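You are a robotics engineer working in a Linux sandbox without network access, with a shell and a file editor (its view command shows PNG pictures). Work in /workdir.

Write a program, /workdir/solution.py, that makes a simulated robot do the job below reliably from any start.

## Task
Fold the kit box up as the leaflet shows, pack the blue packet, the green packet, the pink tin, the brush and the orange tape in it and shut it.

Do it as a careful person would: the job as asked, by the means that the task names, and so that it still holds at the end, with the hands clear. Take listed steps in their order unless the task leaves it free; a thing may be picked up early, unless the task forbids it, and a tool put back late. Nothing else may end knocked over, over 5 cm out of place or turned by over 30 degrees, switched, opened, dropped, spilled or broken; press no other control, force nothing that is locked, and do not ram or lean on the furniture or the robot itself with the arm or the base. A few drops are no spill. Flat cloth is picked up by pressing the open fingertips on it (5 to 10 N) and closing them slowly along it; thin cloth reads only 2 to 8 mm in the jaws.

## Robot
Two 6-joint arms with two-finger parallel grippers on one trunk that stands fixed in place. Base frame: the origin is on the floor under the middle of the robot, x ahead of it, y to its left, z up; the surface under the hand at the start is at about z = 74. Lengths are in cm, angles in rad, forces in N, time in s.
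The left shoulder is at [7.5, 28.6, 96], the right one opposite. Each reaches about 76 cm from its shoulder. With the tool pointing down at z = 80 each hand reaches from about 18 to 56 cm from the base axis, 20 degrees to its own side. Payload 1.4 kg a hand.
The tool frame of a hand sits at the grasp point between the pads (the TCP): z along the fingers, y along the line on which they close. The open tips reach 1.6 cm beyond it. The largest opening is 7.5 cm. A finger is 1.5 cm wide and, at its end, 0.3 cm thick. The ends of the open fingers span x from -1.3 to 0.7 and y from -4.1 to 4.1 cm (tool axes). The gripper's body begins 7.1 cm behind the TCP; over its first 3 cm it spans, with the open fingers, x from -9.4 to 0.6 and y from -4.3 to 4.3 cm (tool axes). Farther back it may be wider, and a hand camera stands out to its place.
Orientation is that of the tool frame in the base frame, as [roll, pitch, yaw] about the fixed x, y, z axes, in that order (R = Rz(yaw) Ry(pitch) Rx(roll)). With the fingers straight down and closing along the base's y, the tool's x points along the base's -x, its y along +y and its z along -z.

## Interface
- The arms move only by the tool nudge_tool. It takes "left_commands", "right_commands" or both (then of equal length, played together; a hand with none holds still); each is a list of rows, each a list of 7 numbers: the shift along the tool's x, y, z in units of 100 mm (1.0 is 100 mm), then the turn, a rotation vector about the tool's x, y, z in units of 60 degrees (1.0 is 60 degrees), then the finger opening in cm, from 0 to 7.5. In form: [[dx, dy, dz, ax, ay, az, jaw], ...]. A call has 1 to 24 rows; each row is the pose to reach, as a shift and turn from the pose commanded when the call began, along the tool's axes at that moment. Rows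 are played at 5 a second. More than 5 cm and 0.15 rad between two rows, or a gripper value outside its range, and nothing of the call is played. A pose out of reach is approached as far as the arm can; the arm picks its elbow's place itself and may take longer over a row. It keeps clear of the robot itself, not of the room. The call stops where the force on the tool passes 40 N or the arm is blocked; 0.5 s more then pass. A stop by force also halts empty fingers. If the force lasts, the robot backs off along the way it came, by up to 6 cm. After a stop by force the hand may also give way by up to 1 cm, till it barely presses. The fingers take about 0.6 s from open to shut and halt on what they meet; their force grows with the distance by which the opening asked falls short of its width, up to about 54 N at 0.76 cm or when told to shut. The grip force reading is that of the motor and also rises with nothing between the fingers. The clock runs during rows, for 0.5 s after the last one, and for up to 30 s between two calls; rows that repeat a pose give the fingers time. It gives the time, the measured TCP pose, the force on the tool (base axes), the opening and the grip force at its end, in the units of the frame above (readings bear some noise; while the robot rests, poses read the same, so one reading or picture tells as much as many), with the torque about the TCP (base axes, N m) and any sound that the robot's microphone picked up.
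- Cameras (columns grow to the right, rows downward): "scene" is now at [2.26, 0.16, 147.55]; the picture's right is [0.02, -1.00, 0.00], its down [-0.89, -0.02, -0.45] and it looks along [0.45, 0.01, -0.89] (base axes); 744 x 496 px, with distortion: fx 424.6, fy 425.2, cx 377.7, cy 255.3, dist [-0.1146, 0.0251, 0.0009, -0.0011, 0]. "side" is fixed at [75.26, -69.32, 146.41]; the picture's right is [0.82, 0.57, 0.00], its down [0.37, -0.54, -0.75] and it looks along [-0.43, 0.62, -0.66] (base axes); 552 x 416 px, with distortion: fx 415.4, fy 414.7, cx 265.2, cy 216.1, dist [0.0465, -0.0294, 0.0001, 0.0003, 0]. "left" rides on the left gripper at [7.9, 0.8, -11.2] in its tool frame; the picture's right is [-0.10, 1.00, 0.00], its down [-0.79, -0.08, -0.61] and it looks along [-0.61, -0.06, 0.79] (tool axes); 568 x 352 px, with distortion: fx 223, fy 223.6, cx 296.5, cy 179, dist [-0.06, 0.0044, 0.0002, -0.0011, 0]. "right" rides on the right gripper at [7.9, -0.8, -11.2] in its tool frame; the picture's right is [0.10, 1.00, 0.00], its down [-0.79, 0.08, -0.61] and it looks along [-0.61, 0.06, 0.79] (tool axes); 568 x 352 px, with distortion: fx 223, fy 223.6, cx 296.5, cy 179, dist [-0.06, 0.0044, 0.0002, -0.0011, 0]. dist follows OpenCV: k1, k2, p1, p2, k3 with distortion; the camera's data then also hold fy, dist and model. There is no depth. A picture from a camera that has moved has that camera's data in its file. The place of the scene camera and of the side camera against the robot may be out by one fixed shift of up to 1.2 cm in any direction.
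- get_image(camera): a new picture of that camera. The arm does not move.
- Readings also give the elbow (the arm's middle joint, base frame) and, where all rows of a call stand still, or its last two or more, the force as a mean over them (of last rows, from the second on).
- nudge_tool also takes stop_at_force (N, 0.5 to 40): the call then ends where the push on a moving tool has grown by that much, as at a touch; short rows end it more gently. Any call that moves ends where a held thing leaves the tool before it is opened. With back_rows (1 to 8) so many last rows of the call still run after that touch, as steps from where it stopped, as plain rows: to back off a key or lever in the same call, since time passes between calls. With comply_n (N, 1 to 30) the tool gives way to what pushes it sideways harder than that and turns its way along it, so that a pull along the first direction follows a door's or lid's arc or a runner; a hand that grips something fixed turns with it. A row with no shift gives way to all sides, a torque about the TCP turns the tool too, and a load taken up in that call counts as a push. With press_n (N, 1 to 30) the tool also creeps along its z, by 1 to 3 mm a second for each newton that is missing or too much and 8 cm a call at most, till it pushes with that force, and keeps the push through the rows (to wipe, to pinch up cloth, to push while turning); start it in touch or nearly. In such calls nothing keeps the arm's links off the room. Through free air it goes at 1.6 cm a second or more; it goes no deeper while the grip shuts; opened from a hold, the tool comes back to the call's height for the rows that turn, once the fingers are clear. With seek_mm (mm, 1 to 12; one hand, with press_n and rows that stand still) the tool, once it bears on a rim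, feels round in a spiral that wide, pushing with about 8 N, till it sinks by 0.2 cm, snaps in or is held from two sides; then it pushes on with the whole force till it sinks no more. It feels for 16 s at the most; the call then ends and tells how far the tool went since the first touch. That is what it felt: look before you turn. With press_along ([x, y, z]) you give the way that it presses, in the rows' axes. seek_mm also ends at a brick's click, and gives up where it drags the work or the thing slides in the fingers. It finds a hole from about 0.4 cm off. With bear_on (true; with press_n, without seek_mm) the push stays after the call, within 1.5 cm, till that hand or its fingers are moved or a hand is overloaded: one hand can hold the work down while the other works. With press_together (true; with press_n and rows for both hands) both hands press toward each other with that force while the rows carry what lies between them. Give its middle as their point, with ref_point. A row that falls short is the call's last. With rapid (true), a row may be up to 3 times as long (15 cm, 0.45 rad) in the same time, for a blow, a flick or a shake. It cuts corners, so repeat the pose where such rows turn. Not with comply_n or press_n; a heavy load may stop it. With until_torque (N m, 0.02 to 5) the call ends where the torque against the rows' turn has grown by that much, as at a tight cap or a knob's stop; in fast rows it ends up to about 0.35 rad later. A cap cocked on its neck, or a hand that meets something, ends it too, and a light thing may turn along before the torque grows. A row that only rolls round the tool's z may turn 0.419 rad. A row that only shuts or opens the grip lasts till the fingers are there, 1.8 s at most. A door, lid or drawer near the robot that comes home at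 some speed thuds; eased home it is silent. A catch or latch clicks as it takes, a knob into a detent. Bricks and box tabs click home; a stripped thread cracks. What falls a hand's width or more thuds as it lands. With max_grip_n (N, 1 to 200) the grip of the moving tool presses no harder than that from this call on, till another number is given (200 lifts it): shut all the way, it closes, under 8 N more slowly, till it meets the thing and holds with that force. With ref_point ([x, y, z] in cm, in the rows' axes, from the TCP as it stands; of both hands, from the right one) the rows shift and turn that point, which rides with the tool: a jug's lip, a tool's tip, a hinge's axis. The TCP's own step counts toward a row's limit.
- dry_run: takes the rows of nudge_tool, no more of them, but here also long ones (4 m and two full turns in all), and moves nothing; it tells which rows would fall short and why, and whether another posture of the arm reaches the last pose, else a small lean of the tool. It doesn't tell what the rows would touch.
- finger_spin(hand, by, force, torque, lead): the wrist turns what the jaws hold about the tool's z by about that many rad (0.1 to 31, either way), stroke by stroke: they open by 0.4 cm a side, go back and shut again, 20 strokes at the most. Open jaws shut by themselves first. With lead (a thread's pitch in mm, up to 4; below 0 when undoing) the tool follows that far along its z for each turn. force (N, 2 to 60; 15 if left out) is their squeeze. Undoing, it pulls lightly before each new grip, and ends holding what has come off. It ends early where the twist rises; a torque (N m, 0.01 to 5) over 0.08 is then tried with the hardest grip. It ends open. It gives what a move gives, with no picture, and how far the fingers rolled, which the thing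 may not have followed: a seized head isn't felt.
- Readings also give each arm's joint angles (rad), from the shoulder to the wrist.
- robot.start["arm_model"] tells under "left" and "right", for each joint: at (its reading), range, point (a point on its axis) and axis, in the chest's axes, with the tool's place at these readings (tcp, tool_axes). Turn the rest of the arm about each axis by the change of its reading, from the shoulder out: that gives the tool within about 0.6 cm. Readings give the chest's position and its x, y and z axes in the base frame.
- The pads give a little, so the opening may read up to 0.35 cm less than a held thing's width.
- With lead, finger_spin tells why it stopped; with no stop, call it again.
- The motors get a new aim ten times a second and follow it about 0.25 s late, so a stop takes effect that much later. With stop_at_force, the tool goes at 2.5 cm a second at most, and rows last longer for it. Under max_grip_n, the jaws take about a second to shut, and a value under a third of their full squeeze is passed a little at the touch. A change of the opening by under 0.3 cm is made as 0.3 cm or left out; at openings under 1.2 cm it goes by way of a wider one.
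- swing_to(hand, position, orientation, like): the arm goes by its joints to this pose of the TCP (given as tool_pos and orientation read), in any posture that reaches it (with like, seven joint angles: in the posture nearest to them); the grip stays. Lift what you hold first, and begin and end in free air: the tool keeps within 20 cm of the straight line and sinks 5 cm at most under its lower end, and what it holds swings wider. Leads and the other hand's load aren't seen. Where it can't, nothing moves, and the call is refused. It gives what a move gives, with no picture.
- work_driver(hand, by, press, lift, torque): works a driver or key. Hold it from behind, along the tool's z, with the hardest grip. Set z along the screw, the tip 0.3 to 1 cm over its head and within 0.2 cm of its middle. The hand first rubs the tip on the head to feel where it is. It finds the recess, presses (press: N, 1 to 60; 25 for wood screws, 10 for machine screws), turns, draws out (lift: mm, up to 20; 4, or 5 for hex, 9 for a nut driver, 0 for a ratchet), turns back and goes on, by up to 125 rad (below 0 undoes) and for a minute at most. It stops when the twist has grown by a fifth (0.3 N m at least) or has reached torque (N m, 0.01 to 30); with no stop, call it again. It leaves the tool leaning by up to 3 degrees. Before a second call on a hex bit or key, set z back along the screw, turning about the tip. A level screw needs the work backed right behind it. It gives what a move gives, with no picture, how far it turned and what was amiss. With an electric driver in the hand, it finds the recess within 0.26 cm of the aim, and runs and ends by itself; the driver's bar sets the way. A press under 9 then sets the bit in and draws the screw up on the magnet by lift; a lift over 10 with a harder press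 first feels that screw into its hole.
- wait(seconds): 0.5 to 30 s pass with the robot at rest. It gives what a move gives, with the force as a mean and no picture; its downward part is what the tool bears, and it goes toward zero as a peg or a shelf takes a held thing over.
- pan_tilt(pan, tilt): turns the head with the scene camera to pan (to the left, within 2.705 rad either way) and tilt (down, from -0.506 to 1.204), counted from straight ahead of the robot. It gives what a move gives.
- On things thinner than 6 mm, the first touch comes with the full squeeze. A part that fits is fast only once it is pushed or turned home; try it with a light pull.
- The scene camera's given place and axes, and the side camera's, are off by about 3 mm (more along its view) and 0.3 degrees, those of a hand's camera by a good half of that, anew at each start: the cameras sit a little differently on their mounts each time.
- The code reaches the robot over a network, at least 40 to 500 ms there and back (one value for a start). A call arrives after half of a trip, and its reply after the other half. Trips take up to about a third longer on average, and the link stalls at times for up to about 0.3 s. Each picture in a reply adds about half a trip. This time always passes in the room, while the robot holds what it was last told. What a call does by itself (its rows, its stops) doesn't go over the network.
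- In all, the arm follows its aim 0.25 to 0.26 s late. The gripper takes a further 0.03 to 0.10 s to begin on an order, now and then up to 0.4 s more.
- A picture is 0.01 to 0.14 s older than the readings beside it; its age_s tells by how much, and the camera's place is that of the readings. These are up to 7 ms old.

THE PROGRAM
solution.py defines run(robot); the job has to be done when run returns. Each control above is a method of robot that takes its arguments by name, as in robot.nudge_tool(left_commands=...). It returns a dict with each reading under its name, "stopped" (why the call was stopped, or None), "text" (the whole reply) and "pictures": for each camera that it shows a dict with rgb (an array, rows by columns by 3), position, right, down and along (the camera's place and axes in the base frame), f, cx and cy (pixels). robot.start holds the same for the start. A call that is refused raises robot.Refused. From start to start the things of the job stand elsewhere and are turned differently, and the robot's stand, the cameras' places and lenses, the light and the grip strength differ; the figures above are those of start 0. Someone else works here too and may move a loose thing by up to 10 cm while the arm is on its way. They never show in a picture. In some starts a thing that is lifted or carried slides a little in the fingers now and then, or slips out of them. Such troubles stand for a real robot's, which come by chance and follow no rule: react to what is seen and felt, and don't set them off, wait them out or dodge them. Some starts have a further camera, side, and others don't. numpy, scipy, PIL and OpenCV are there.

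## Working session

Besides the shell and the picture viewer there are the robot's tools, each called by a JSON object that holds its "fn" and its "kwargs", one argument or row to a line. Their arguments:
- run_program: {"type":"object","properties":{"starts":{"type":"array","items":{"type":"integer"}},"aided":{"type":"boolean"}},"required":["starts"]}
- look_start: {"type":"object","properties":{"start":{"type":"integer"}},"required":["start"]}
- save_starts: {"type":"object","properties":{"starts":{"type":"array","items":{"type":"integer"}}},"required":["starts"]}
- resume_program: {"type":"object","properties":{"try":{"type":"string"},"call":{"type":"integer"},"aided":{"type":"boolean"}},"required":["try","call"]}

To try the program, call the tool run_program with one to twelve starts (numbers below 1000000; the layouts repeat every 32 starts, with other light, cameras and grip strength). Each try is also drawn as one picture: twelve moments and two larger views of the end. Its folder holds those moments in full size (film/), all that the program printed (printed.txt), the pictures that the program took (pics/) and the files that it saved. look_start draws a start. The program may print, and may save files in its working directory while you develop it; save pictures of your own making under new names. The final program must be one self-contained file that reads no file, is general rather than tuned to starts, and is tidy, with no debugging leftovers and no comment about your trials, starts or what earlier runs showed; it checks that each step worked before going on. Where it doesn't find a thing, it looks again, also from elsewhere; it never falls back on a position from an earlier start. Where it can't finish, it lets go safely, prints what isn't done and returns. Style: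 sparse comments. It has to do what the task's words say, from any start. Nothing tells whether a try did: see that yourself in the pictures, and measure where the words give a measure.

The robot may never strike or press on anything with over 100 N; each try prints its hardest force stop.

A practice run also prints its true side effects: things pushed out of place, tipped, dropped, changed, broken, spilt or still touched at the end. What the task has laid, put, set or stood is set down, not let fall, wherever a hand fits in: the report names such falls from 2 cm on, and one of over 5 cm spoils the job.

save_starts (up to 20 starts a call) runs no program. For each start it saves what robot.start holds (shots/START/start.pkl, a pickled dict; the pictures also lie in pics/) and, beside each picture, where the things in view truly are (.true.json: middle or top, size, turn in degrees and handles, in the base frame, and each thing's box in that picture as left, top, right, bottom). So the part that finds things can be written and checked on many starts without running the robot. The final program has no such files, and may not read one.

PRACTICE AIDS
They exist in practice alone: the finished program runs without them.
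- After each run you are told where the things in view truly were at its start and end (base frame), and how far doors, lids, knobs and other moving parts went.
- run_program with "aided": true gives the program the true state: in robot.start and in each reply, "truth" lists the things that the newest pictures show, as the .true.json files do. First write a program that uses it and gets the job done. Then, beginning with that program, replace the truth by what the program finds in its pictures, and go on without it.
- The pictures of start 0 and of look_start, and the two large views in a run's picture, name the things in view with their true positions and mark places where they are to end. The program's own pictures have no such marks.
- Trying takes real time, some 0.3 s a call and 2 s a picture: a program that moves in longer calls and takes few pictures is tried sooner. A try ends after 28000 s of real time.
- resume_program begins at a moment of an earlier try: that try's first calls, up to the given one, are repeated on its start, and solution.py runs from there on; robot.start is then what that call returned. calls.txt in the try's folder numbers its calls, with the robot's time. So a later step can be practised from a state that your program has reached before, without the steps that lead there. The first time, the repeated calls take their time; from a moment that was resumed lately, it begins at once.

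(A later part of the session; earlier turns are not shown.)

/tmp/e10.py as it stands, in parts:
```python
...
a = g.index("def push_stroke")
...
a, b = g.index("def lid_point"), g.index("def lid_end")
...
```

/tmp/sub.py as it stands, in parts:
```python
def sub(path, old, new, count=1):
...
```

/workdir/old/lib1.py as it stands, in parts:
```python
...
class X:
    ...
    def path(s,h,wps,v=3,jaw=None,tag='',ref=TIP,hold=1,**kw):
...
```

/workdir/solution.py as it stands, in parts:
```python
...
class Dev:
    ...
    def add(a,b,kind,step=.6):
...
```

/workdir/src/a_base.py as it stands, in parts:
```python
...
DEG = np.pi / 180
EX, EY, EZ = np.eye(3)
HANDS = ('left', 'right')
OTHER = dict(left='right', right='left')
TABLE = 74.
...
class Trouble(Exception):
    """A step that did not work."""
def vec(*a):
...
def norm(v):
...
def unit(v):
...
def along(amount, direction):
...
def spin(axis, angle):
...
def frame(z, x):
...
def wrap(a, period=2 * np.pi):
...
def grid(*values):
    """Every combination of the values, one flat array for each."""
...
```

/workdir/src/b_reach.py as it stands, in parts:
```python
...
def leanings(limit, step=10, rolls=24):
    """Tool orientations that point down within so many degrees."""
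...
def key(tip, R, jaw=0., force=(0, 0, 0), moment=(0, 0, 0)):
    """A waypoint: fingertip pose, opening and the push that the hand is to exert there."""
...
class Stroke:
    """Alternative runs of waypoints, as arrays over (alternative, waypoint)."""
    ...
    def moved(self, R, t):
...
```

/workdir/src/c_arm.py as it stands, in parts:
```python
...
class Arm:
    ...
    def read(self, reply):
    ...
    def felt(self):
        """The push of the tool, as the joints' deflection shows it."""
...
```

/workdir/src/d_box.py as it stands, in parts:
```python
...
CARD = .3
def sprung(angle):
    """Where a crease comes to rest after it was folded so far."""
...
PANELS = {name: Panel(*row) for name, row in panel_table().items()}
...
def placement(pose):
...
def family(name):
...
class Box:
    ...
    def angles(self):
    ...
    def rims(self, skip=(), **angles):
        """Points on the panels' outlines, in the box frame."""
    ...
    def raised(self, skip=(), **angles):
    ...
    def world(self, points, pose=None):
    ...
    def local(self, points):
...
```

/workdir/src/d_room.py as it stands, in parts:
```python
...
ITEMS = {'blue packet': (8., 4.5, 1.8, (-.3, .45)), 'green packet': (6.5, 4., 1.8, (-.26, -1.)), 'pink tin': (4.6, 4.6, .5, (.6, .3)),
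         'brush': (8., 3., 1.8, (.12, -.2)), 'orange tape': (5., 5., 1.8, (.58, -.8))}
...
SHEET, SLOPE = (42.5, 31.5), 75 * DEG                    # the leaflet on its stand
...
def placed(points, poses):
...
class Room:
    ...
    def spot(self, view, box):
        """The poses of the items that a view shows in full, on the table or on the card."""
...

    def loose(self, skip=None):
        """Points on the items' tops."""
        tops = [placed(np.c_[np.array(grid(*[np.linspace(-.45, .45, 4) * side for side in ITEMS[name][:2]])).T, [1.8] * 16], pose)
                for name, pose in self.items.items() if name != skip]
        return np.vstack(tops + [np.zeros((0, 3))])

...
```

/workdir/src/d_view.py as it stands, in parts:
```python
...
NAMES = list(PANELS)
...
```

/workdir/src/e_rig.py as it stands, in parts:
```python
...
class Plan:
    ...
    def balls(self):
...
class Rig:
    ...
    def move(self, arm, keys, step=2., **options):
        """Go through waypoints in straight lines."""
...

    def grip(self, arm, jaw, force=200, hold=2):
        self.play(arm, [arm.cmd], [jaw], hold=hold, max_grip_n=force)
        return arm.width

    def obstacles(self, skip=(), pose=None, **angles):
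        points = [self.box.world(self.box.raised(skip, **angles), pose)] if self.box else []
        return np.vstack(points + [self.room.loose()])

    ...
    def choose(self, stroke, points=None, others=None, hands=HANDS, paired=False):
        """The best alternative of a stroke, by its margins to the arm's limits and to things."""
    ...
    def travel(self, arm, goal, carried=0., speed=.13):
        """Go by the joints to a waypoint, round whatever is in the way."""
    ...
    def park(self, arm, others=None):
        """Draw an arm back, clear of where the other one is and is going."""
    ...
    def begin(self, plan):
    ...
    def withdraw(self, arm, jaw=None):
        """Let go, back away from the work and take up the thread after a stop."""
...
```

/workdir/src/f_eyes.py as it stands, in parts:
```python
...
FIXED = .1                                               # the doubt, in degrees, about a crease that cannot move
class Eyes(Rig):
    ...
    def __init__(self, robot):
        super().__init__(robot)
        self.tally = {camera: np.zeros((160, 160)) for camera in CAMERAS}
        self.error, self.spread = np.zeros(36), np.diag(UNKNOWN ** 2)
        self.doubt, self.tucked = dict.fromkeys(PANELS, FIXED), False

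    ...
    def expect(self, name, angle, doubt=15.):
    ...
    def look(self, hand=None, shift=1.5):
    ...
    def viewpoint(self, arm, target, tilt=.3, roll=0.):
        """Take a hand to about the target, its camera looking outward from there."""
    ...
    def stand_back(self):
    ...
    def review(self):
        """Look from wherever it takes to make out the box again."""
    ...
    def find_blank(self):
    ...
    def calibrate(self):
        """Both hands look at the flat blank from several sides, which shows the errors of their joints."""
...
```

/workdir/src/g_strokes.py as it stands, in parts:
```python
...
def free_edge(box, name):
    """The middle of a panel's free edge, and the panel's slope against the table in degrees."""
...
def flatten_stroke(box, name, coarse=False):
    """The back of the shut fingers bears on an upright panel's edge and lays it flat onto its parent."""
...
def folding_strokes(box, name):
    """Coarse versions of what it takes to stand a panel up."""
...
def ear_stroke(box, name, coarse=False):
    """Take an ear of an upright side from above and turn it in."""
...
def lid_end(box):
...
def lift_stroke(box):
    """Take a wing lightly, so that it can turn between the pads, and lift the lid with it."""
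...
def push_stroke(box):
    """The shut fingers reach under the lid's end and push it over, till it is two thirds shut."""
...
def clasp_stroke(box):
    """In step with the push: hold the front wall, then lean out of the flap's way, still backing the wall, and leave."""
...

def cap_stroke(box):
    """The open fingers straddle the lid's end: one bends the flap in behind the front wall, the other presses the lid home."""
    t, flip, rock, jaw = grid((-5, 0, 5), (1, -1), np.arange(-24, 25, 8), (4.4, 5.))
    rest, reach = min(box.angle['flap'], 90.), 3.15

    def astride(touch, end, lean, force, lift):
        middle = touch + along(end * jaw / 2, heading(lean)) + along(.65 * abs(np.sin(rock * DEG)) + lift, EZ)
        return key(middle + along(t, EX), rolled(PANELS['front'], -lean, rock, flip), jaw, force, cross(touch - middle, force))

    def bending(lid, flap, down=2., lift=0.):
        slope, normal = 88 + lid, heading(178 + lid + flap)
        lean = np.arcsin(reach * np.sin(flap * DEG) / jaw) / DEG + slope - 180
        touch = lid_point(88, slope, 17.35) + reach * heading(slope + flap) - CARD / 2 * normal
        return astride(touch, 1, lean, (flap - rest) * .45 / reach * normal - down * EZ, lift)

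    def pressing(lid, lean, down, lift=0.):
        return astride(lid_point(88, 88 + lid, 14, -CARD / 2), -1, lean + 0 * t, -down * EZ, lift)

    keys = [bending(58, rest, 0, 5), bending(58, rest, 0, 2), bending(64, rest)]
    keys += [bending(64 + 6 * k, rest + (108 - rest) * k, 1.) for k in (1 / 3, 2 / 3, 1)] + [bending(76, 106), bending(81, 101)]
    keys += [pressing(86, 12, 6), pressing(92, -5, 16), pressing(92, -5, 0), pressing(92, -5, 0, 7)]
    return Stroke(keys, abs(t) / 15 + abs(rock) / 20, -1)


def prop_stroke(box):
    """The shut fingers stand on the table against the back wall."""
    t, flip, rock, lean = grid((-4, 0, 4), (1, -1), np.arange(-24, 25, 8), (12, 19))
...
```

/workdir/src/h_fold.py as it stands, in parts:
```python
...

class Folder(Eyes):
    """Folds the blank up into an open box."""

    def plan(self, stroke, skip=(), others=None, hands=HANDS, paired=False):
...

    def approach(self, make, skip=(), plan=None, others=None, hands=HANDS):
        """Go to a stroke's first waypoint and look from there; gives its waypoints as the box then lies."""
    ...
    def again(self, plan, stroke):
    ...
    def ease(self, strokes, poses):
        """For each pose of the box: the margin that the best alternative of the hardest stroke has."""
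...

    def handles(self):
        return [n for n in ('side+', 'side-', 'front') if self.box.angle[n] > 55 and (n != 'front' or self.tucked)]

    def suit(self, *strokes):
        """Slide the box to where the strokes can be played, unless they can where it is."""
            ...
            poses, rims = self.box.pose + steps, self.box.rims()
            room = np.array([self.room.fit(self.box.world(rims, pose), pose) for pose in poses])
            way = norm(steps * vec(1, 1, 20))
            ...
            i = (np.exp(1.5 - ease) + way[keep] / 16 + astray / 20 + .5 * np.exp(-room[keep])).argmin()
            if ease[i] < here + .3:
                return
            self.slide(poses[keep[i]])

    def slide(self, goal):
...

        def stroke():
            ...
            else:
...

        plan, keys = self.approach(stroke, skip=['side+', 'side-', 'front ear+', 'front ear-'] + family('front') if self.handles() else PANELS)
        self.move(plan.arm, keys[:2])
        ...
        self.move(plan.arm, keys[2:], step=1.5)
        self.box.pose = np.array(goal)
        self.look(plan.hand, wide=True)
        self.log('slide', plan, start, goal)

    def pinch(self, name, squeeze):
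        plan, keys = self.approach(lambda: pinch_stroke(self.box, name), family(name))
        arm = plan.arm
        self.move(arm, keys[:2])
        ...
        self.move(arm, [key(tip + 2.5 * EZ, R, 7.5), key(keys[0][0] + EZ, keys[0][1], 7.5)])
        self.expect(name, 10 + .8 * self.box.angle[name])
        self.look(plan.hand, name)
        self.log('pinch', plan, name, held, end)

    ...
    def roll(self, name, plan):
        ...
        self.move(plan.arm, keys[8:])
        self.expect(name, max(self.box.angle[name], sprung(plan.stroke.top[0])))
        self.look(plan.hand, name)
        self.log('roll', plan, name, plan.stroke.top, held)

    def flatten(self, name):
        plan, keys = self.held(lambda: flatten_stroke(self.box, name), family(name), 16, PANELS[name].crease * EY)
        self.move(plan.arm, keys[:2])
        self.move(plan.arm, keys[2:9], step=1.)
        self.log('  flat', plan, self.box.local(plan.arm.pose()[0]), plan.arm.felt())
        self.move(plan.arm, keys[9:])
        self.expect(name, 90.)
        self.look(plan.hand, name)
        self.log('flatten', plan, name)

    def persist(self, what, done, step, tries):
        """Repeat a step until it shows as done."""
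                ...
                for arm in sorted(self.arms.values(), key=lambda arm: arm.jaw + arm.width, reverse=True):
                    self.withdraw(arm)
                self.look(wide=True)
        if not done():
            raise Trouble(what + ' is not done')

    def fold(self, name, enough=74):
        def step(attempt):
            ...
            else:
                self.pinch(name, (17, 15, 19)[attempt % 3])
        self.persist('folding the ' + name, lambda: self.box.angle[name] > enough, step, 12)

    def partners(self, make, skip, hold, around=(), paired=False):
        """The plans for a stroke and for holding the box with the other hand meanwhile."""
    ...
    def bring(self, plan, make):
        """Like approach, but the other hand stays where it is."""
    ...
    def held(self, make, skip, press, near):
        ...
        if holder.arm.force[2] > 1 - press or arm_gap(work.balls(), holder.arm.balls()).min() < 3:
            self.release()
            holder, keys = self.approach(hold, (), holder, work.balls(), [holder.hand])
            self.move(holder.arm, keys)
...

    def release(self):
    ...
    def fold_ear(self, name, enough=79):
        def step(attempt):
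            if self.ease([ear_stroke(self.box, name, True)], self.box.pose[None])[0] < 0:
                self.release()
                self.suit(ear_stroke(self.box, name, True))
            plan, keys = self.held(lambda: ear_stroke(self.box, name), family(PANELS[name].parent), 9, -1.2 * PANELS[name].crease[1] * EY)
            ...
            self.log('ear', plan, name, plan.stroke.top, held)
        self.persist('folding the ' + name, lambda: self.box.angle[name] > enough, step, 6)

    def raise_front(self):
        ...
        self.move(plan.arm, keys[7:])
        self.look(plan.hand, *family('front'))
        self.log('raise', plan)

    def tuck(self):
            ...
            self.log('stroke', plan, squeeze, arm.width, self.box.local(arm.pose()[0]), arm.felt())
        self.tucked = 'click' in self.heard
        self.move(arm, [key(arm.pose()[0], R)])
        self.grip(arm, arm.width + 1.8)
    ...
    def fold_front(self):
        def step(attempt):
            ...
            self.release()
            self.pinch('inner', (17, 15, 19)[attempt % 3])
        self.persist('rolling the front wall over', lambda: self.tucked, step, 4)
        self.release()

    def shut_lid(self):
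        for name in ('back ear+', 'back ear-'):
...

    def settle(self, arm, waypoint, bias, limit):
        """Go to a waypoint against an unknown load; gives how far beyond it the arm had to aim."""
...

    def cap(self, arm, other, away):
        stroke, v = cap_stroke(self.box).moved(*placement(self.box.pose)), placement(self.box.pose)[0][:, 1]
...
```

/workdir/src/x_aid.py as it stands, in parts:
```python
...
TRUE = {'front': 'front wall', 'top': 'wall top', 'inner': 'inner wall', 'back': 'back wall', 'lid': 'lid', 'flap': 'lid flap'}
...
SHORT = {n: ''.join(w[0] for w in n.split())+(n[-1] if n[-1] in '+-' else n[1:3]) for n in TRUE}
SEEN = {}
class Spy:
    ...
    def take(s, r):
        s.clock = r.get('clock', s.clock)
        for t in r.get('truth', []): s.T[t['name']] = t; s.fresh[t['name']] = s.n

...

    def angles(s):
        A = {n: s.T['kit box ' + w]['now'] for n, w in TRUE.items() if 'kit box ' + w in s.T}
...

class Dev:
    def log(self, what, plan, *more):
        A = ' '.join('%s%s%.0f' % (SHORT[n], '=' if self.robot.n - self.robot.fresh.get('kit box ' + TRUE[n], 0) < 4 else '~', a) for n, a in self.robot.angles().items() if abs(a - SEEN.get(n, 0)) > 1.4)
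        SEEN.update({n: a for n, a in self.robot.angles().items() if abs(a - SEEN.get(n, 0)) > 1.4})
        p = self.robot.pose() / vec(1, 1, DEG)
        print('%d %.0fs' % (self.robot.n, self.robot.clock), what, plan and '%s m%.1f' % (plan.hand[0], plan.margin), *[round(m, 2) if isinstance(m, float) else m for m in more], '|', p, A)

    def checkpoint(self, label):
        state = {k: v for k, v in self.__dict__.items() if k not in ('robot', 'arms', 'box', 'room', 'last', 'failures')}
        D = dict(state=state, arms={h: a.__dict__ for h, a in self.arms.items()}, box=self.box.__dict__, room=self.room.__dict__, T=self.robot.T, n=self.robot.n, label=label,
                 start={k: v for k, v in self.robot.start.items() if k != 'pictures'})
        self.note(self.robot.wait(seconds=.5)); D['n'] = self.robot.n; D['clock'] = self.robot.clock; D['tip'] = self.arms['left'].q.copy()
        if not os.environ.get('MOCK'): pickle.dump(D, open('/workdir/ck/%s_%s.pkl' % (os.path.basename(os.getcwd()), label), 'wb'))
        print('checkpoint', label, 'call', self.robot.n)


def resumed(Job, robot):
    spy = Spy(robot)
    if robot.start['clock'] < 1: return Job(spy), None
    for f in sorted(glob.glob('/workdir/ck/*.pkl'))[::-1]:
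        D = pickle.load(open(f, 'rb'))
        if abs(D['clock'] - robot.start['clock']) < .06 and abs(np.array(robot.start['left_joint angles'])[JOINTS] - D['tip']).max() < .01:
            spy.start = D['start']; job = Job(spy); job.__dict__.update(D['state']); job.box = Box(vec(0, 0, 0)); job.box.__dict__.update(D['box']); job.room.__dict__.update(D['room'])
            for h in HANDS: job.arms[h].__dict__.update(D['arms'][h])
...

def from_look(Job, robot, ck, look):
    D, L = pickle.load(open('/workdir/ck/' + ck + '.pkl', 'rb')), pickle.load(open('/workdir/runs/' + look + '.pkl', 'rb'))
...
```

```bash
cd /workdir; cp src/h_fold.py old/h_fold_truth.py; python3 - <<'E'
import sys; sys.path.append('/tmp')
from sub import *
sub(H,"""        self.box.pose = np.array(goal)
        self.look(plan.hand, wide=True)""","""        self.box.pose = np.array(goal)
        self.look(plan.hand, 4)""")
sub(H,"""        self.expect(name, 10 + .8 * self.box.angle[name])
        self.look(plan.hand, name)
""","""        if name == 'inner':
            self.expect('top', self.box.angle['top'] + 3, 4)
        self.expect(name, self.box.angle[name] + (1.5 if name == 'inner' else 10), 4 if name == 'inner' else 9)
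        self.look(plan.hand)
""")
sub(H,"""sprung(plan.stroke.top[0])))
        self.look(plan.hand, name)
        self.log('roll'""","""sprung(plan.stroke.top[0])))
        self.look(plan.hand)
        self.log('roll'""")
sub(H,"""        self.log('  flat', plan, self.box.local(plan.arm.pose()[0]), plan.arm.felt())
        self.move(plan.arm, keys[9:])
        self.expect(name, 90.)
        self.look(plan.hand, name)
""","""        self.move(plan.arm, keys[9:])
        for each in family(name):
            self.expect(each, *((89, 5) if each == name else (-20, 20)))
        self.look(plan.hand)
""")
sub(H,"""        plan, keys = self.held(lambda: flatten_stroke(self.box, name), family(name), 16, PANELS[name].crease * EY)
""","""        self.suit(flatten_stroke(self.box, name, True))
        plan, keys = self.held(lambda: flatten_stroke(self.box, name), family(name), 16, PANELS[name].crease * EY)
""")
sub(H,"""            if ease[i] < here + .3:
                return
""","""            if ease[i] < here + .3:
                return
            self.release()
""")
sub(H,"""            if self.ease([ear_stroke(self.box, name, True)], self.box.pose[None])[0] < 0:
                self.release()
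""","""            if self.ease([ear_stroke(self.box, name, True)], self.box.pose[None])[0] < 0:
""")
sub(H,"""    def persist(self, what, done, step, tries):""","""    def persist(self, what, done, step, tries, names=()):""")
sub(H,"""                    self.withdraw(arm)
                self.look(wide=True)
""","""                    self.withdraw(arm)
                self.doubt.update({name: 20. for name in names if self.doubt[name] > FIXED})
                self.review()
                self.log('review', None)
""")
sub(H,"lambda: self.box.angle[name] > enough, step, 12)","lambda: self.box.angle[name] > enough, step, 12, [name])")
sub(H,"lambda: self.box.angle[name] > enough, step, 6)","lambda: self.box.angle[name] > enough, step, 6, [name])")
sub(H,"""sprung(plan.stroke.top[0])))
            self.look(plan.hand, name)""","""sprung(plan.stroke.top[0])))
            self.look(plan.hand)""")
sub(H,"""        self.look(plan.hand, *family('front'))
        self.log('raise', plan)""","""        for name, angle, doubt in (('front', 38, 15), ('top', 16, 8), ('inner', 7, 8)):
            self.expect(name, max(self.box.angle[name], angle), doubt)
        self.look(plan.hand)
        self.log('raise', plan)""")
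sub(H,"""        self.tucked = 'click' in self.heard
""","")
sub(H,"""        self.look(plan.hand, *family('front'))
        self.log('tucked', plan, self.tucked)""","""        clicked = 'click' in self.heard
        for name, latched, loose in (('front', 90, 45), ('top', 80, 50), ('inner', 100, 33)):
            self.expect(name, *((latched, 6) if clicked else (loose, 20)))
        self.look(plan.hand)
        self.tucked = self.box.angle['front'] > 78 and free_edge(self.box, 'inner')[0][2] < 1.5
        self.log('tucked', plan, clicked, self.tucked)
        if self.tucked:
            for name in family('front') + SIDES + EARS[2:]:
                self.expect(name, {'top': 80., 'inner': 100.}.get(name, 90.), FIXED)""")
sub(H,"lambda: self.tucked, step, 4)","lambda: self.tucked, step, 12, family('front'))")
sub(H,"""class Folder(Eyes):""","""SIDES, WINGS, EARS = ['side+', 'side-'], ['wing+', 'wing-'], ['back ear+', 'back ear-', 'front ear+', 'front ear-']


class Folder(Eyes):""")
s=open(H).read(); i=s.index("    def shut_lid(self):")
open('/workdir/old/lid_part.py','w').write(s[i:])
open(H,'w').write(s[:i]+'''    def crease(self, name):
        """Stand a panel up and press its crease, so that it stays upright."""
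        def step(attempt):
            self.fold(name, 60 if name in WINGS else 70)
            self.flatten(name)
            self.pressed.add(name)
        self.persist('creasing the ' + name, lambda: name in self.pressed and self.box.angle[name] > 82, step, 4, family(name))

    def fold_up(self):
        def easiest(names):
            return sorted(names, key=lambda name: -self.ease(folding_strokes(self.box, name), self.box.pose[None])[0])

        def sides():
            for name in easiest(SIDES):
                self.fold(name, 70)

        def flat():
            for name in SIDES:
                self.crease(name)

        def ears():
            self.persist('lifting the inner wall', lambda: free_edge(self.box, 'inner')[1] > 11, lambda k: self.pinch('inner', SQUEEZES[k % 3]), 9)
            self.suit(*[ear_stroke(self.box, name, True) for name in EARS])
            for name in EARS:
                self.fold_ear(name)

        def flaps():
            for name in easiest(WINGS):
                self.fold(name, 60)
            self.fold('flap', 48)

        def wings():
            for name in WINGS:
                self.crease(name)
            self.release()

        return [('sides', sides), ('flat', flat), ('ears', ears), ('front', self.fold_front), ('flaps', flaps), ('wings', wings)]
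''')
sub(H,"(17, 15, 19)[attempt % 3]","SQUEEZES[attempt % 3]",9)
sub(H,"\n\nclass Folder(Eyes):","SQUEEZES = 17, 15, 19\n\n\nclass Folder(Eyes):")
sub(H,"""            self.release()
            self.pinch('inner'""","""            self.pinch('inner'""")
sub(H,"""    def pinch(self, name, squeeze):
""","""    def pinch(self, name, squeeze):
        self.release()
""")
sub('/workdir/src/f_eyes.py',"self.doubt, self.tucked = dict.fromkeys(PANELS, FIXED), False","self.doubt, self.pressed, self.tucked = dict.fromkeys(PANELS, FIXED), set(), False")
E
cat > src/i_pack.py <<'E'

# ---------------------------------------------------------------- packing

SLOTS = {'blue packet': (-5, 3.9), 'green packet': (5.25, 3.9), 'pink tin': (3.6, -3), 'brush': (.25, 3.9), 'orange tape': (-3.6, -3)}


def across(name, yaw, rock, roll):
    """Tool orientations that close across an item, and the fingertips' offsets from the middle of its foot."""
    turn, rock, roll = grid(np.arange(0, 360, 15 if ITEMS[name][0] == ITEMS[name][1] else 180), rock, roll)
    R = spin(EZ, yaw + turn * DEG) @ spin(EY, rock * DEG) @ spin(EX, roll * DEG) @ frame(-EZ, EX)
    low = .3 + .65 * abs(R[:, 2, 0]) + ITEMS[name][1] / 2 * abs(R[:, 2, 1])
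    return R, along(low, EZ) + .6 * R[:, :, 2] * vec(1, 1, 0), rock, roll


def pick_stroke(name, pose, rock):
    R, offset, rock, roll = across(name, pose[2], [rock], (-10, 0, 10))
    tip, jaw = vec(*pose[:2], TABLE) + offset, min(7.5, ITEMS[name][1] + 2.6)
    above = tip + along(8.5 - offset[:, 2], EZ) - 3 * R[:, :, 2] * vec(1, 1, 0)
    keys = [key(above, R, jaw), key(tip + 2.5 * EZ, R, jaw), key(tip + along(1.3 * abs(R[:, 2, 1]), EZ), R, jaw), key(tip, R, ITEMS[name][1])]
    return Stroke(keys + [key(above, R, ITEMS[name][1])], abs(roll) / 6 + abs(rock - 8) / 25)


def place_stroke(name, held, hand=0):
    R, offset, rock, roll = across(name, np.pi / 2, held + vec(-10, 0, 10), [0])
    tip, jaw = vec(*SLOTS[name], CARD) + offset, ITEMS[name][1] + .9
    above = tip + along(8.5 - offset[:, 2], EZ)
    keys = [key(above, R, jaw), key(tip + 2.5 * EZ, R, jaw), key(tip, R, jaw, -1.5 * EZ), key(above, R, jaw)]
    return Stroke(keys, abs(rock - held) / 8, hand)


def drag_stroke(start, ends, cost):
    """The shut fingers press on an item and draw it along."""
    tools = leanings(60, 15, 8)
    i, j = (a.astype(int) for a in grid(range(len(tools)), range(len(ends))))
    R, pull = tools[i], unit(ends[j] - start)
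    offset = along(1.8 + .65 * abs(R[:, 2, 0]), EZ)
    start, end, force = start + offset, ends[j] + offset, 2 * pull - 4.5 * EZ
    keys = [key(start + 6 * EZ - 4 * R[:, :, 2] * vec(1, 1, 0), R), key(start + .8 * EZ, R), key(start, R, 0, -4.5 * EZ), key(end, R, 0, force)]
    return Stroke(keys + [key(end, R), key(end + 6 * EZ, R)], cost[j] + 2 * (1 + R[:, 2, 2]))


class Packer(Folder):
    """Puts the items into the open box."""

    def footprint(self, name):
        return self.box.local(self.room.top(name, self.room.items[name]))

    def within(self, name):
        return name in self.room.items and (abs(self.footprint(name).mean(0)[:2]) < (10, 9)).all()

    def packed(self, name):
        if not self.within(name):
            return False
        u, v = self.footprint(name).T[:2]
        return abs(u).max() < 8.9 and -6.4 < v.min() and v.max() < 8.7

    def seek(self, name):
        """Look for an item with the head, and then with the hands."""
        self.room.items.pop(name, None)
        self.review()
        for x, y in zip(*grid((36, 52), (38, -38, 10, -10))):
            if name in self.room.items:
                return
            arm = self.arms['left' if y > 0 else 'right']
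            self.viewpoint(arm, vec(x, y, TABLE + 20))
            self.glance(arm.name, 3)
            self.room.items.update(self.room.spot(self.views[1], self.box))
        if name not in self.room.items:
            raise Trouble(f'the {name} is not found')

    def sight(self, plan, name):
        """Go above an item and look at it from there; gives how far it is from where it was."""
        self.begin(plan)
        was = self.room.items.pop(name)
        self.look(plan.hand)
        self.room.items.update({n: pose for n, pose in self.room.spot(self.views[1], self.box).items() if n == name})
        if name not in self.room.items:
            self.room.items[name] = was
            raise Trouble(f'the {name} is not under the hand')
        pose = self.room.items[name]
        pose[2] = was[2] + wrap(pose[2] - was[2], np.pi) * (ITEMS[name][0] > ITEMS[name][1])
        return norm((pose - was) * vec(1, 1, 6))

    def drag(self, name):
        """Draw an item to where it is easy to take, or to its place if it lies in the box."""
        start = vec(*self.room.items[name][:2], TABLE)
        if self.within(name):
            ends, cost = self.box.world(vec(*SLOTS[name], 0))[None], np.zeros(1)
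        else:
            way, far = grid(np.arange(16) * np.pi / 8, (5, 9, 14, 19))
            ends = start + along(far * np.cos(way), EX) + along(far * np.sin(way), EY)
            things = np.vstack([self.box.world(self.box.rims()), self.room.loose(name)])[:, :2]
            gaps = norm(np.linspace(start, ends, 5)[1:, :, None, :2] - things).min(-1) - ITEMS[name][0] / 2
            reach = np.hypot(ends[:, 0] - 6, abs(ends[:, 1]) - 30)
            cost = (np.exp(1 - gaps / 1.5).clip(0, 9).sum(0) + np.exp((reach - 48) / 7) + np.exp((28 - reach) / 3) + far / 20
                    + 99 * (self.room.rim_gap(ends) < 6))
            ends, cost = ends[np.argsort(cost)[:5]], np.sort(cost)[:5]
        plan = self.choose(drag_stroke(start, ends, cost), self.obstacles(item=name))
        if plan.margin < -.6:
            raise Trouble(f'the {name} is out of reach')
        if self.sight(plan, name) < 4:
            shift = vec(*self.room.items[name][:2], TABLE) - start
            self.move(plan.arm, [key(tip + shift, *rest) for tip, *rest in plan.keys], step=1.5)
            self.seek(name)
        self.log('drag', plan, name, self.room.items[name])

    def carry(self, name, pick, rock):
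        arm, width = pick.arm, ITEMS[name][1]
        keys = pick_stroke(name, self.room.items[name], rock).keys(pick.index)
        self.move(arm, keys[:3], step=1.5)
        held = self.grip(arm, 0, 18, hold=5)
        if abs(held - width) > .9:
            raise Trouble(f'missed the {name}')
        del self.room.items[name]
        self.move(arm, [key(*k[:2]) for k in keys[3:]], step=1.5)
        place = self.plan(place_stroke(name, rock), others=self.arms[OTHER[arm.name]].balls(), hands=[arm.name])
        self.park(self.arms[OTHER[arm.name]], place.balls())
        self.travel(arm, key(*place.keys[0][:2]), 4., .1)
        self.glance(arm.name)
        keys = self.again(place, place_stroke(name, rock))
        self.move(arm, [key(tip, R, 0, force) for tip, R, jaw, force, moment in keys[:3]], step=1.2)
        self.log('carry', pick, name, rock, place.margin, held, arm.width, self.box.local(arm.pose()[0]))
        self.grip(arm, keys[3][2], hold=4)
        self.move(arm, keys[3:], step=1.5)
        self.room.items.pop(name, None)
        self.look(arm.name)
        self.room.items.update({n: pose for n, pose in self.room.spot(self.views[1], self.box).items() if n == name})

    def pack(self, name):
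        def step(attempt):
            if name not in self.room.items or self.failures:
                self.seek(name)
            if self.packed(name):
                return
            options = []
            for hand, rock in [(hand, rock) for hand in HANDS for rock in (-12, 0, 12, 24, 34)]:
                pick = self.choose(pick_stroke(name, self.room.items[name], rock), self.obstacles(item=name), hands=[hand])
                if pick.margin > -.2:
                    place = self.choose(place_stroke(name, rock).moved(*placement(self.box.pose)), self.obstacles(item=name), hands=[hand])
                    options.append((pick.score + min(place.score, 30 - place.margin), place.margin, pick, rock))
            if not options:
                return self.drag(name)
            score, margin, pick, rock = min(options, key=lambda option: option[0])
            if margin < -.3:
                pose = self.box.pose
                self.suit(place_stroke(name, rock, pick.arm.side * np.sign(np.cos(pose[2]))))
                if self.box.pose is not pose:
                    return
            if self.sight(pick, name) < 2:
                self.carry(name, pick, rock)
                if name not in self.room.items:
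                    self.seek(name)
            self.log('packed', None, name, name in self.room.items and self.box.local(vec(*self.room.items[name][:2], 0))[:2])
        self.persist('packing the ' + name, lambda: self.packed(name), step, 9)

    def pack_all(self):
        for name in list(ITEMS) * 2:
            self.pack(name)
E
python3 - <<'E'
import sys; sys.path.append('/tmp')
from sub import *
R='/workdir/src/d_room.py'
s=open(R).read(); a=s.index("    def loose(")
s=s[:a]+'''    def rim_gap(self, points):
        """How far points are inside the table's edges and in front of the leaflet."""
        R, t = placement(self.leaflet)
        (x, y), (ahead, aside) = points.T[:2], ((points - t) @ R).T[:2]
        return np.minimum.reduce([x - self.near, self.left - y, y - self.right, np.maximum(-ahead, abs(aside) - SHEET[0] / 2)])

    def top(self, name, pose):
        """Points on an item's top."""
        length, width = ITEMS[name][:2]
        x, y = grid(*[np.linspace(-.5, .5, 5)] * 2)
        shrink = np.minimum(1, .5 / (np.hypot(x, y) + 1e-9)) if length == width else 1
        return placed(np.c_[x * length * shrink, y * width * shrink, 0 * x + 1.8], pose)

    def loose(self, skip=()):
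        return np.vstack([self.top(name, pose) for name, pose in self.items.items() if name not in skip] + [np.zeros((0, 3))])

    def fit(self, rims, pose, contents):
        """How much room the box has to spare at a pose, on the table and among the things."""
        low, loose = rims[rims[:, 2] < TABLE + 2.5][::2, :2], self.loose(contents)[:, :2]
        return min(self.rim_gap(np.maximum(rims, (self.near + 9, -999, 0))).min() - 1.5, rims[:, 0].mean() - self.near - 4,
                   pose[0] - self.near - (9 if contents else 5), norm(low[:, None] - loose).min(initial=9) - .8)
'''
open(R,'w').write(s)
sub(E,"""    def obstacles(self, skip=(), pose=None, **angles):
        points = [self.box.world(self.box.raised(skip, **angles), pose)] if self.box else []
        return np.vstack(points + [self.room.loose()])""","""    def obstacles(self, skip=()):
        points = [self.box.world(self.box.raised(skip))] if self.box else []
        return np.vstack(points + [self.room.loose(skip)])""")
P='/workdir/src/i_pack.py'
sub(P,"self.obstacles(item=name)","self.obstacles([name])",9)
sub(P,"self.room.loose(name)","self.room.loose([name])")
sub(P,"""    def within(self, name):
        return name in self.room.items and (abs(self.footprint(name).mean(0)[:2]) < (10, 9)).all()

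""","")
sub(P,"if not self.within(name):","if name not in self.contents():")
sub(P,"if self.within(name):","if name in self.contents():")
sub(H,"self.room.fit(self.box.world(rims, pose), pose)","self.room.fit(self.box.world(rims, pose), pose, self.contents())")
sub(H,"""    def handles(self):""","""    def contents(self):
        return [name for name, pose in self.room.items.items() if (abs(self.box.local(pose * vec(1, 1, 0))[:2]) < (10, 9)).all()]

    def handles(self):""")
sub(H,"""        self.box.pose = np.array(goal)
""","""        for name in self.contents():
            del self.room.items[name]
        self.box.pose = np.array(goal)
""")
sub(H,"else PANELS)","else NAMES)")
E
cat > src/j_shut.py <<'E'

# ---------------------------------------------------------------- shutting

class Job(Packer):
    """Raises the lid and shuts it, its flap tucked in behind the front wall."""

    def slope(self):
        return self.box.angle['back'] + self.box.angle['lid']

    def lift_lid(self, clasp, hand):
        plan = self.plan(lift_stroke(self.box), family('back'), clasp.arm.balls(), [hand])
        plan, keys = self.bring(plan, lambda: lift_stroke(self.box))
        self.move(plan.arm, keys[:2])
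        if self.grip(plan.arm, 0, 10, hold=4) < .08:
            raise Trouble('missed the wing')
        self.move(plan.arm, keys[2:8])
        self.move(plan.arm, keys[8:], max_grip_n=200)
        self.expect('back', self.box.angle['back'] + 9, 9)
        self.expect('lid', self.box.angle['lid'] + 4, 6)
        self.look(hand)
        self.log('lifted', plan)

    def raise_lid(self):
        lid, wall, ajar = family('back'), family('front') + EARS[2:], Box(self.box.pose)
        ajar.angle.update(back=max(15., self.box.angle['back']), lid=self.box.angle['lid'])
        self.suit(lift_stroke(self.box), push_stroke(ajar), clasp_stroke(ajar))
        push, clasp = self.partners(lambda: push_stroke(ajar), lid, lambda: clasp_stroke(ajar), wall, True)
        clasp, holding = self.approach(lambda: clasp_stroke(self.box), wall, clasp, push.balls()[:1], [clasp.hand])
        self.move(clasp.arm, holding[:2])
        if self.grip(clasp.arm, 0) < .08:
            raise Trouble('missed the front wall')
        self.move(clasp.arm, holding[2:4])
        for attempt in range(3):
            if lid_end(self.box)[2] < 3.5:
                self.lift_lid(clasp, push.hand)
        if lid_end(self.box)[2] < 3:
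            raise Trouble('the lid lies flat')
        push, keys = self.bring(self.plan(push_stroke(self.box), lid, clasp.balls(), [push.hand], True), lambda: push_stroke(self.box))
        holding = self.again(clasp, clasp_stroke(self.box))
        self.move(push.arm, keys[:3])
        self.move(push.arm, keys[3:9])
        self.move(clasp.arm, holding[2:3])
        self.move(clasp.arm, [key(holding[2][0] + .6 * placement(self.box.pose)[0][:, 1], holding[2][1], 2.1), holding[8]], step=1.)
        self.move(push.arm, keys[9:10])
        self.move(clasp.arm, holding[10:])
        self.move(push.arm, keys[10:11])
        self.room.items = {}
        self.expect('back', 89, 2)
        self.expect('lid', 57, 6)
        self.look(clasp.hand)
        self.log('over', push)
        if self.slope() < 130:
            raise Trouble('the lid has fallen back')
        self.cap(clasp.arm, push.arm, keys[11])

    def cap(self, arm, other, away):
        start, flap, v = self.slope() - 88, self.box.angle['flap'], placement(self.box.pose)[0][:, 1]

        def make():
            return cap_stroke(start, flap)

        there = other.balls()
        cap = self.choose(make().moved(*placement(self.box.pose)), None, [there] * 3 + [there + 99] * 9, [arm.name], True)
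        self.last = cap
        self.travel(arm, cap.keys[0])
        self.move(arm, cap.keys[1:3], step=1.)
        self.move(other, [away])
        prop = self.plan(prop_stroke(), NAMES, cap.balls(), [other.name])
        self.travel(other, prop.keys[0])
        self.expect('lid', max(start + 2, 64), 3)
        self.glance(other.name)
        self.log('took', cap)
        propping = self.again(prop, prop_stroke())
        self.move(other, propping[:4], step=1.)
        self.box.pose[:2] += (self.box.local(other.pose()[0])[1] - 9.7) * v[:2]
        keys, bias = self.again(cap, make()), np.zeros(3)
        for i in range(3, 8):
            bias = self.settle(arm, keys[i], bias, vec(3, 3, 1))
            self.log('cap', prop, i, bias, self.box.local(arm.pose()[0])[1:], self.box.local(keys[i][0])[1:])
        self.move(arm, keys[8:11], step=1.)
        self.move(arm, keys[11:])
        self.move(other, propping[4:])
        self.expect('back', 87, 2)
        self.expect('lid', 88, 10)
        self.expect('flap', 80, 20)
        self.look(arm.name)
        self.log('shut', None)

    def shut(self):
        def step(attempt):
            if self.box.angle['back'] < 25:
                for name in EARS[:2]:
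                    self.fold_ear(name, 77)
            self.release()
            self.raise_lid()
        self.persist('shutting the lid', lambda: self.slope() > 174, step, 1, ['back', 'lid', 'flap'])
E
python3 - <<'E'
import sys; sys.path.append('/tmp')
from sub import *
s=open('/workdir/old/lid_part.py').read(); st=s[s.index("    def settle("):s.index("    def cap(")]
sub(E,"    def grip(self",st+"    def grip(self")
sub(G,"def cap_stroke(box):","def cap_stroke(start, flap):")
sub(G,"rest, reach = min(box.angle['flap'], 90.), 3.15","rest, reach, taken = min(flap, 90.), 3.15, max(64., start + 2)")
sub(G,"""    keys = [bending(58, rest, 0, 5), bending(58, rest, 0, 2), bending(64, rest)]
    keys += [bending(64 + 6 * k, rest + (108 - rest) * k, 1.)""","""    keys = [bending(start, rest, 0, 5), bending(start, rest, 0, 2), bending(taken, rest)]
    keys += [bending(taken + (70 - taken) * k, rest + (108 - rest) * k, 1.)""")
sub(G,"def prop_stroke(box):","def prop_stroke():")
A='/workdir/src/x_aid.py'
s=open(A).read(); a=s.index("class Dev:"); b=s.index("    def checkpoint(")
s=s[:a]+'''class Dev:
    def log(self, what, plan, *more):
        T, E = self.robot.angles(), dict(self.box.angle)
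        if not T: T = E
        for X in (T, E):
            if 'top' in X and 'inner' in X: X['inner'] += X.pop('top')
        new = [n for n, a in T.items() if n in E and (abs(a - SEEN.get(n, (0, 0))[0]) > 2.5 or abs(E[n] - SEEN.get(n, (0, 0))[1]) > 4)]
        A = ' '.join('%s %.0f%s%.0f' % (SHORT[n], E[n], '/' if self.robot.n - self.robot.fresh.get('kit box ' + TRUE[n], 0) < 4 else '~', T[n]) for n in new)
        SEEN.update({n: (T[n], E[n]) for n in new})
        p = self.box.pose / vec(1, 1, DEG); e = p - self.robot.pose() / vec(1, 1, DEG) if 'kit box' in self.robot.T else 0 * p; e[2] = wrap(e[2], 360)
        print('%d %.0fs' % (self.robot.n, self.robot.clock), what, plan and '%s m%.1f' % (plan.hand[0], plan.margin), *[round(float(m), 2) if isinstance(m, float) else m for m in more],
              '|', p.round(), e if abs(e / (1, 1, 4)).max() > .3 else '', 'sh%.2f' % self.share if self.share < .8 else '', A)

    def glance(self, hand=None, shift=1.5, learn=False):
        D = dict(arms={h: dict(a.__dict__) for h, a in self.arms.items()}, prior=(self.box.pose.copy(), dict(self.box.angle)), doubt=dict(self.doubt), shift=shift, learn=learn,
                 error=self.error, spread=self.spread, room={k: v for k, v in self.room.__dict__.items() if k not in ('bare', 'maps')})
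        ok = super().glance(hand, shift, learn)
        D.update(pics=self.robot.pics(len(self.views)), T=dict(self.robot.T), fresh=dict(self.robot.fresh), fit=(self.box.pose.copy(), dict(self.box.angle), self.share, ok), items=dict(self.room.items))
        if not ok: print('   not seen', self.robot.n, '%.2f' % self.share)
        pickle.dump(D, open('look%04d.pkl' % self.robot.n, 'wb'))
        return ok

'''+s[b:]
s=s.replace("('robot', 'arms', 'box', 'room', 'last', 'failures')","('robot', 'arms', 'box', 'room', 'last', 'failures', 'views')")
s=s.replace("        for t in r.get('truth', [])","        s.P = (getattr(s, 'P', None) if 'P' in s.__dict__ else [])[-3:] + [(c, {**{k: v for k, v in p.items() if k != 'rgb'}, 'n': s.n}) for c, p in (r.get('pictures') or {}).items()]\n        for t in r.get('truth', [])")
s=s.replace("    def angles(s):","    def pics(s, n): return dict(s.P[-n:])\n\n    def angles(s):")
s=s.replace("room=self.room.__dict__, T","room={k: v for k, v in self.room.__dict__.items() if k != 'maps'}, T")
s=s[:s.index("def from_look")]
open(A,'w').write(s)
E
cat > src/x_main.py <<'E'


class Trial(Dev, Job):
    pass


def run(robot):
    job, at = resumed(Trial, robot)
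    def cal():
        job.find_blank(); job.calibrate(); r = job.room
        job.log('cal', None, vec(r.near, r.far, r.right, r.left), r.leaflet / vec(1, 1, DEG), {n[:5]: round(float(norm(p[:2] - job.robot.T[n]['centre'][:2])), 1) if n in job.robot.T else 0 for n, p in r.items.items()})
    steps = [('cal', cal)] + job.fold_up() + [('pack', job.pack_all), ('shut', job.shut)]
    first = [n for n, f in steps].index(at) + 1 if at else 0
    for n, f in steps[first:]:
        f(); job.checkpoint(n)
    job.stand_back(); print('cpu %.0f' % time.process_time())
E
cat > mk.sh <<'E'
#!/bin/bash
cd /workdir/src; cat a_base.py b_reach.py c_arm.py d_box.py d_view.py d_room.py e_rig.py f_eyes.py g_strokes.py h_fold.py i_pack.py j_shut.py x_aid.py ${1:-x_main.py} > ../solution.py; cd ..; python3 -c "import solution"
E
./mk.sh; python3 -m pyflakes solution.py 2>&1 | head
```

```text
python3.13: No module named pyflakes
```

```bash
cd /workdir; ls; ls src; wc -l src/*.py solution.py; cat mk.sh
```

```text
an10.py
an9.py
box.py
cam.py
ck
data.py
fit0.py
mk.sh
mock.py
mont.py
old
pics
runs
shots
solution.py
src
start0
v
a_base.py
b_reach.py
c_arm.py
d_box.py
d_room.py
d_view.py
e_rig.py
f_eyes.py
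g_strokes.py
h_fold.py
i_pack.py
j_shut.py
x_aid.py
x_eyes.py
x_main.py
    84 src/a_base.py
   134 src/b_reach.py
   126 src/c_arm.py
    94 src/d_box.py
   140 src/d_room.py
   174 src/d_view.py
   211 src/e_rig.py
   196 src/f_eyes.py
   306 src/g_strokes.py
   347 src/h_fold.py
   155 src/i_pack.py
    96 src/j_shut.py
    88 src/x_aid.py
    39 src/x_eyes.py
    16 src/x_main.py
  2167 solution.py
  4373 total
#!/bin/bash
cd /workdir/src; cat a_base.py b_reach.py c_arm.py d_box.py d_view.py d_room.py e_rig.py f_eyes.py g_strokes.py h_fold.py i_pack.py j_shut.py x_aid.py ${1:-x_main.py} > ../solution.py; cd ..; python3 -c "import solution"
```

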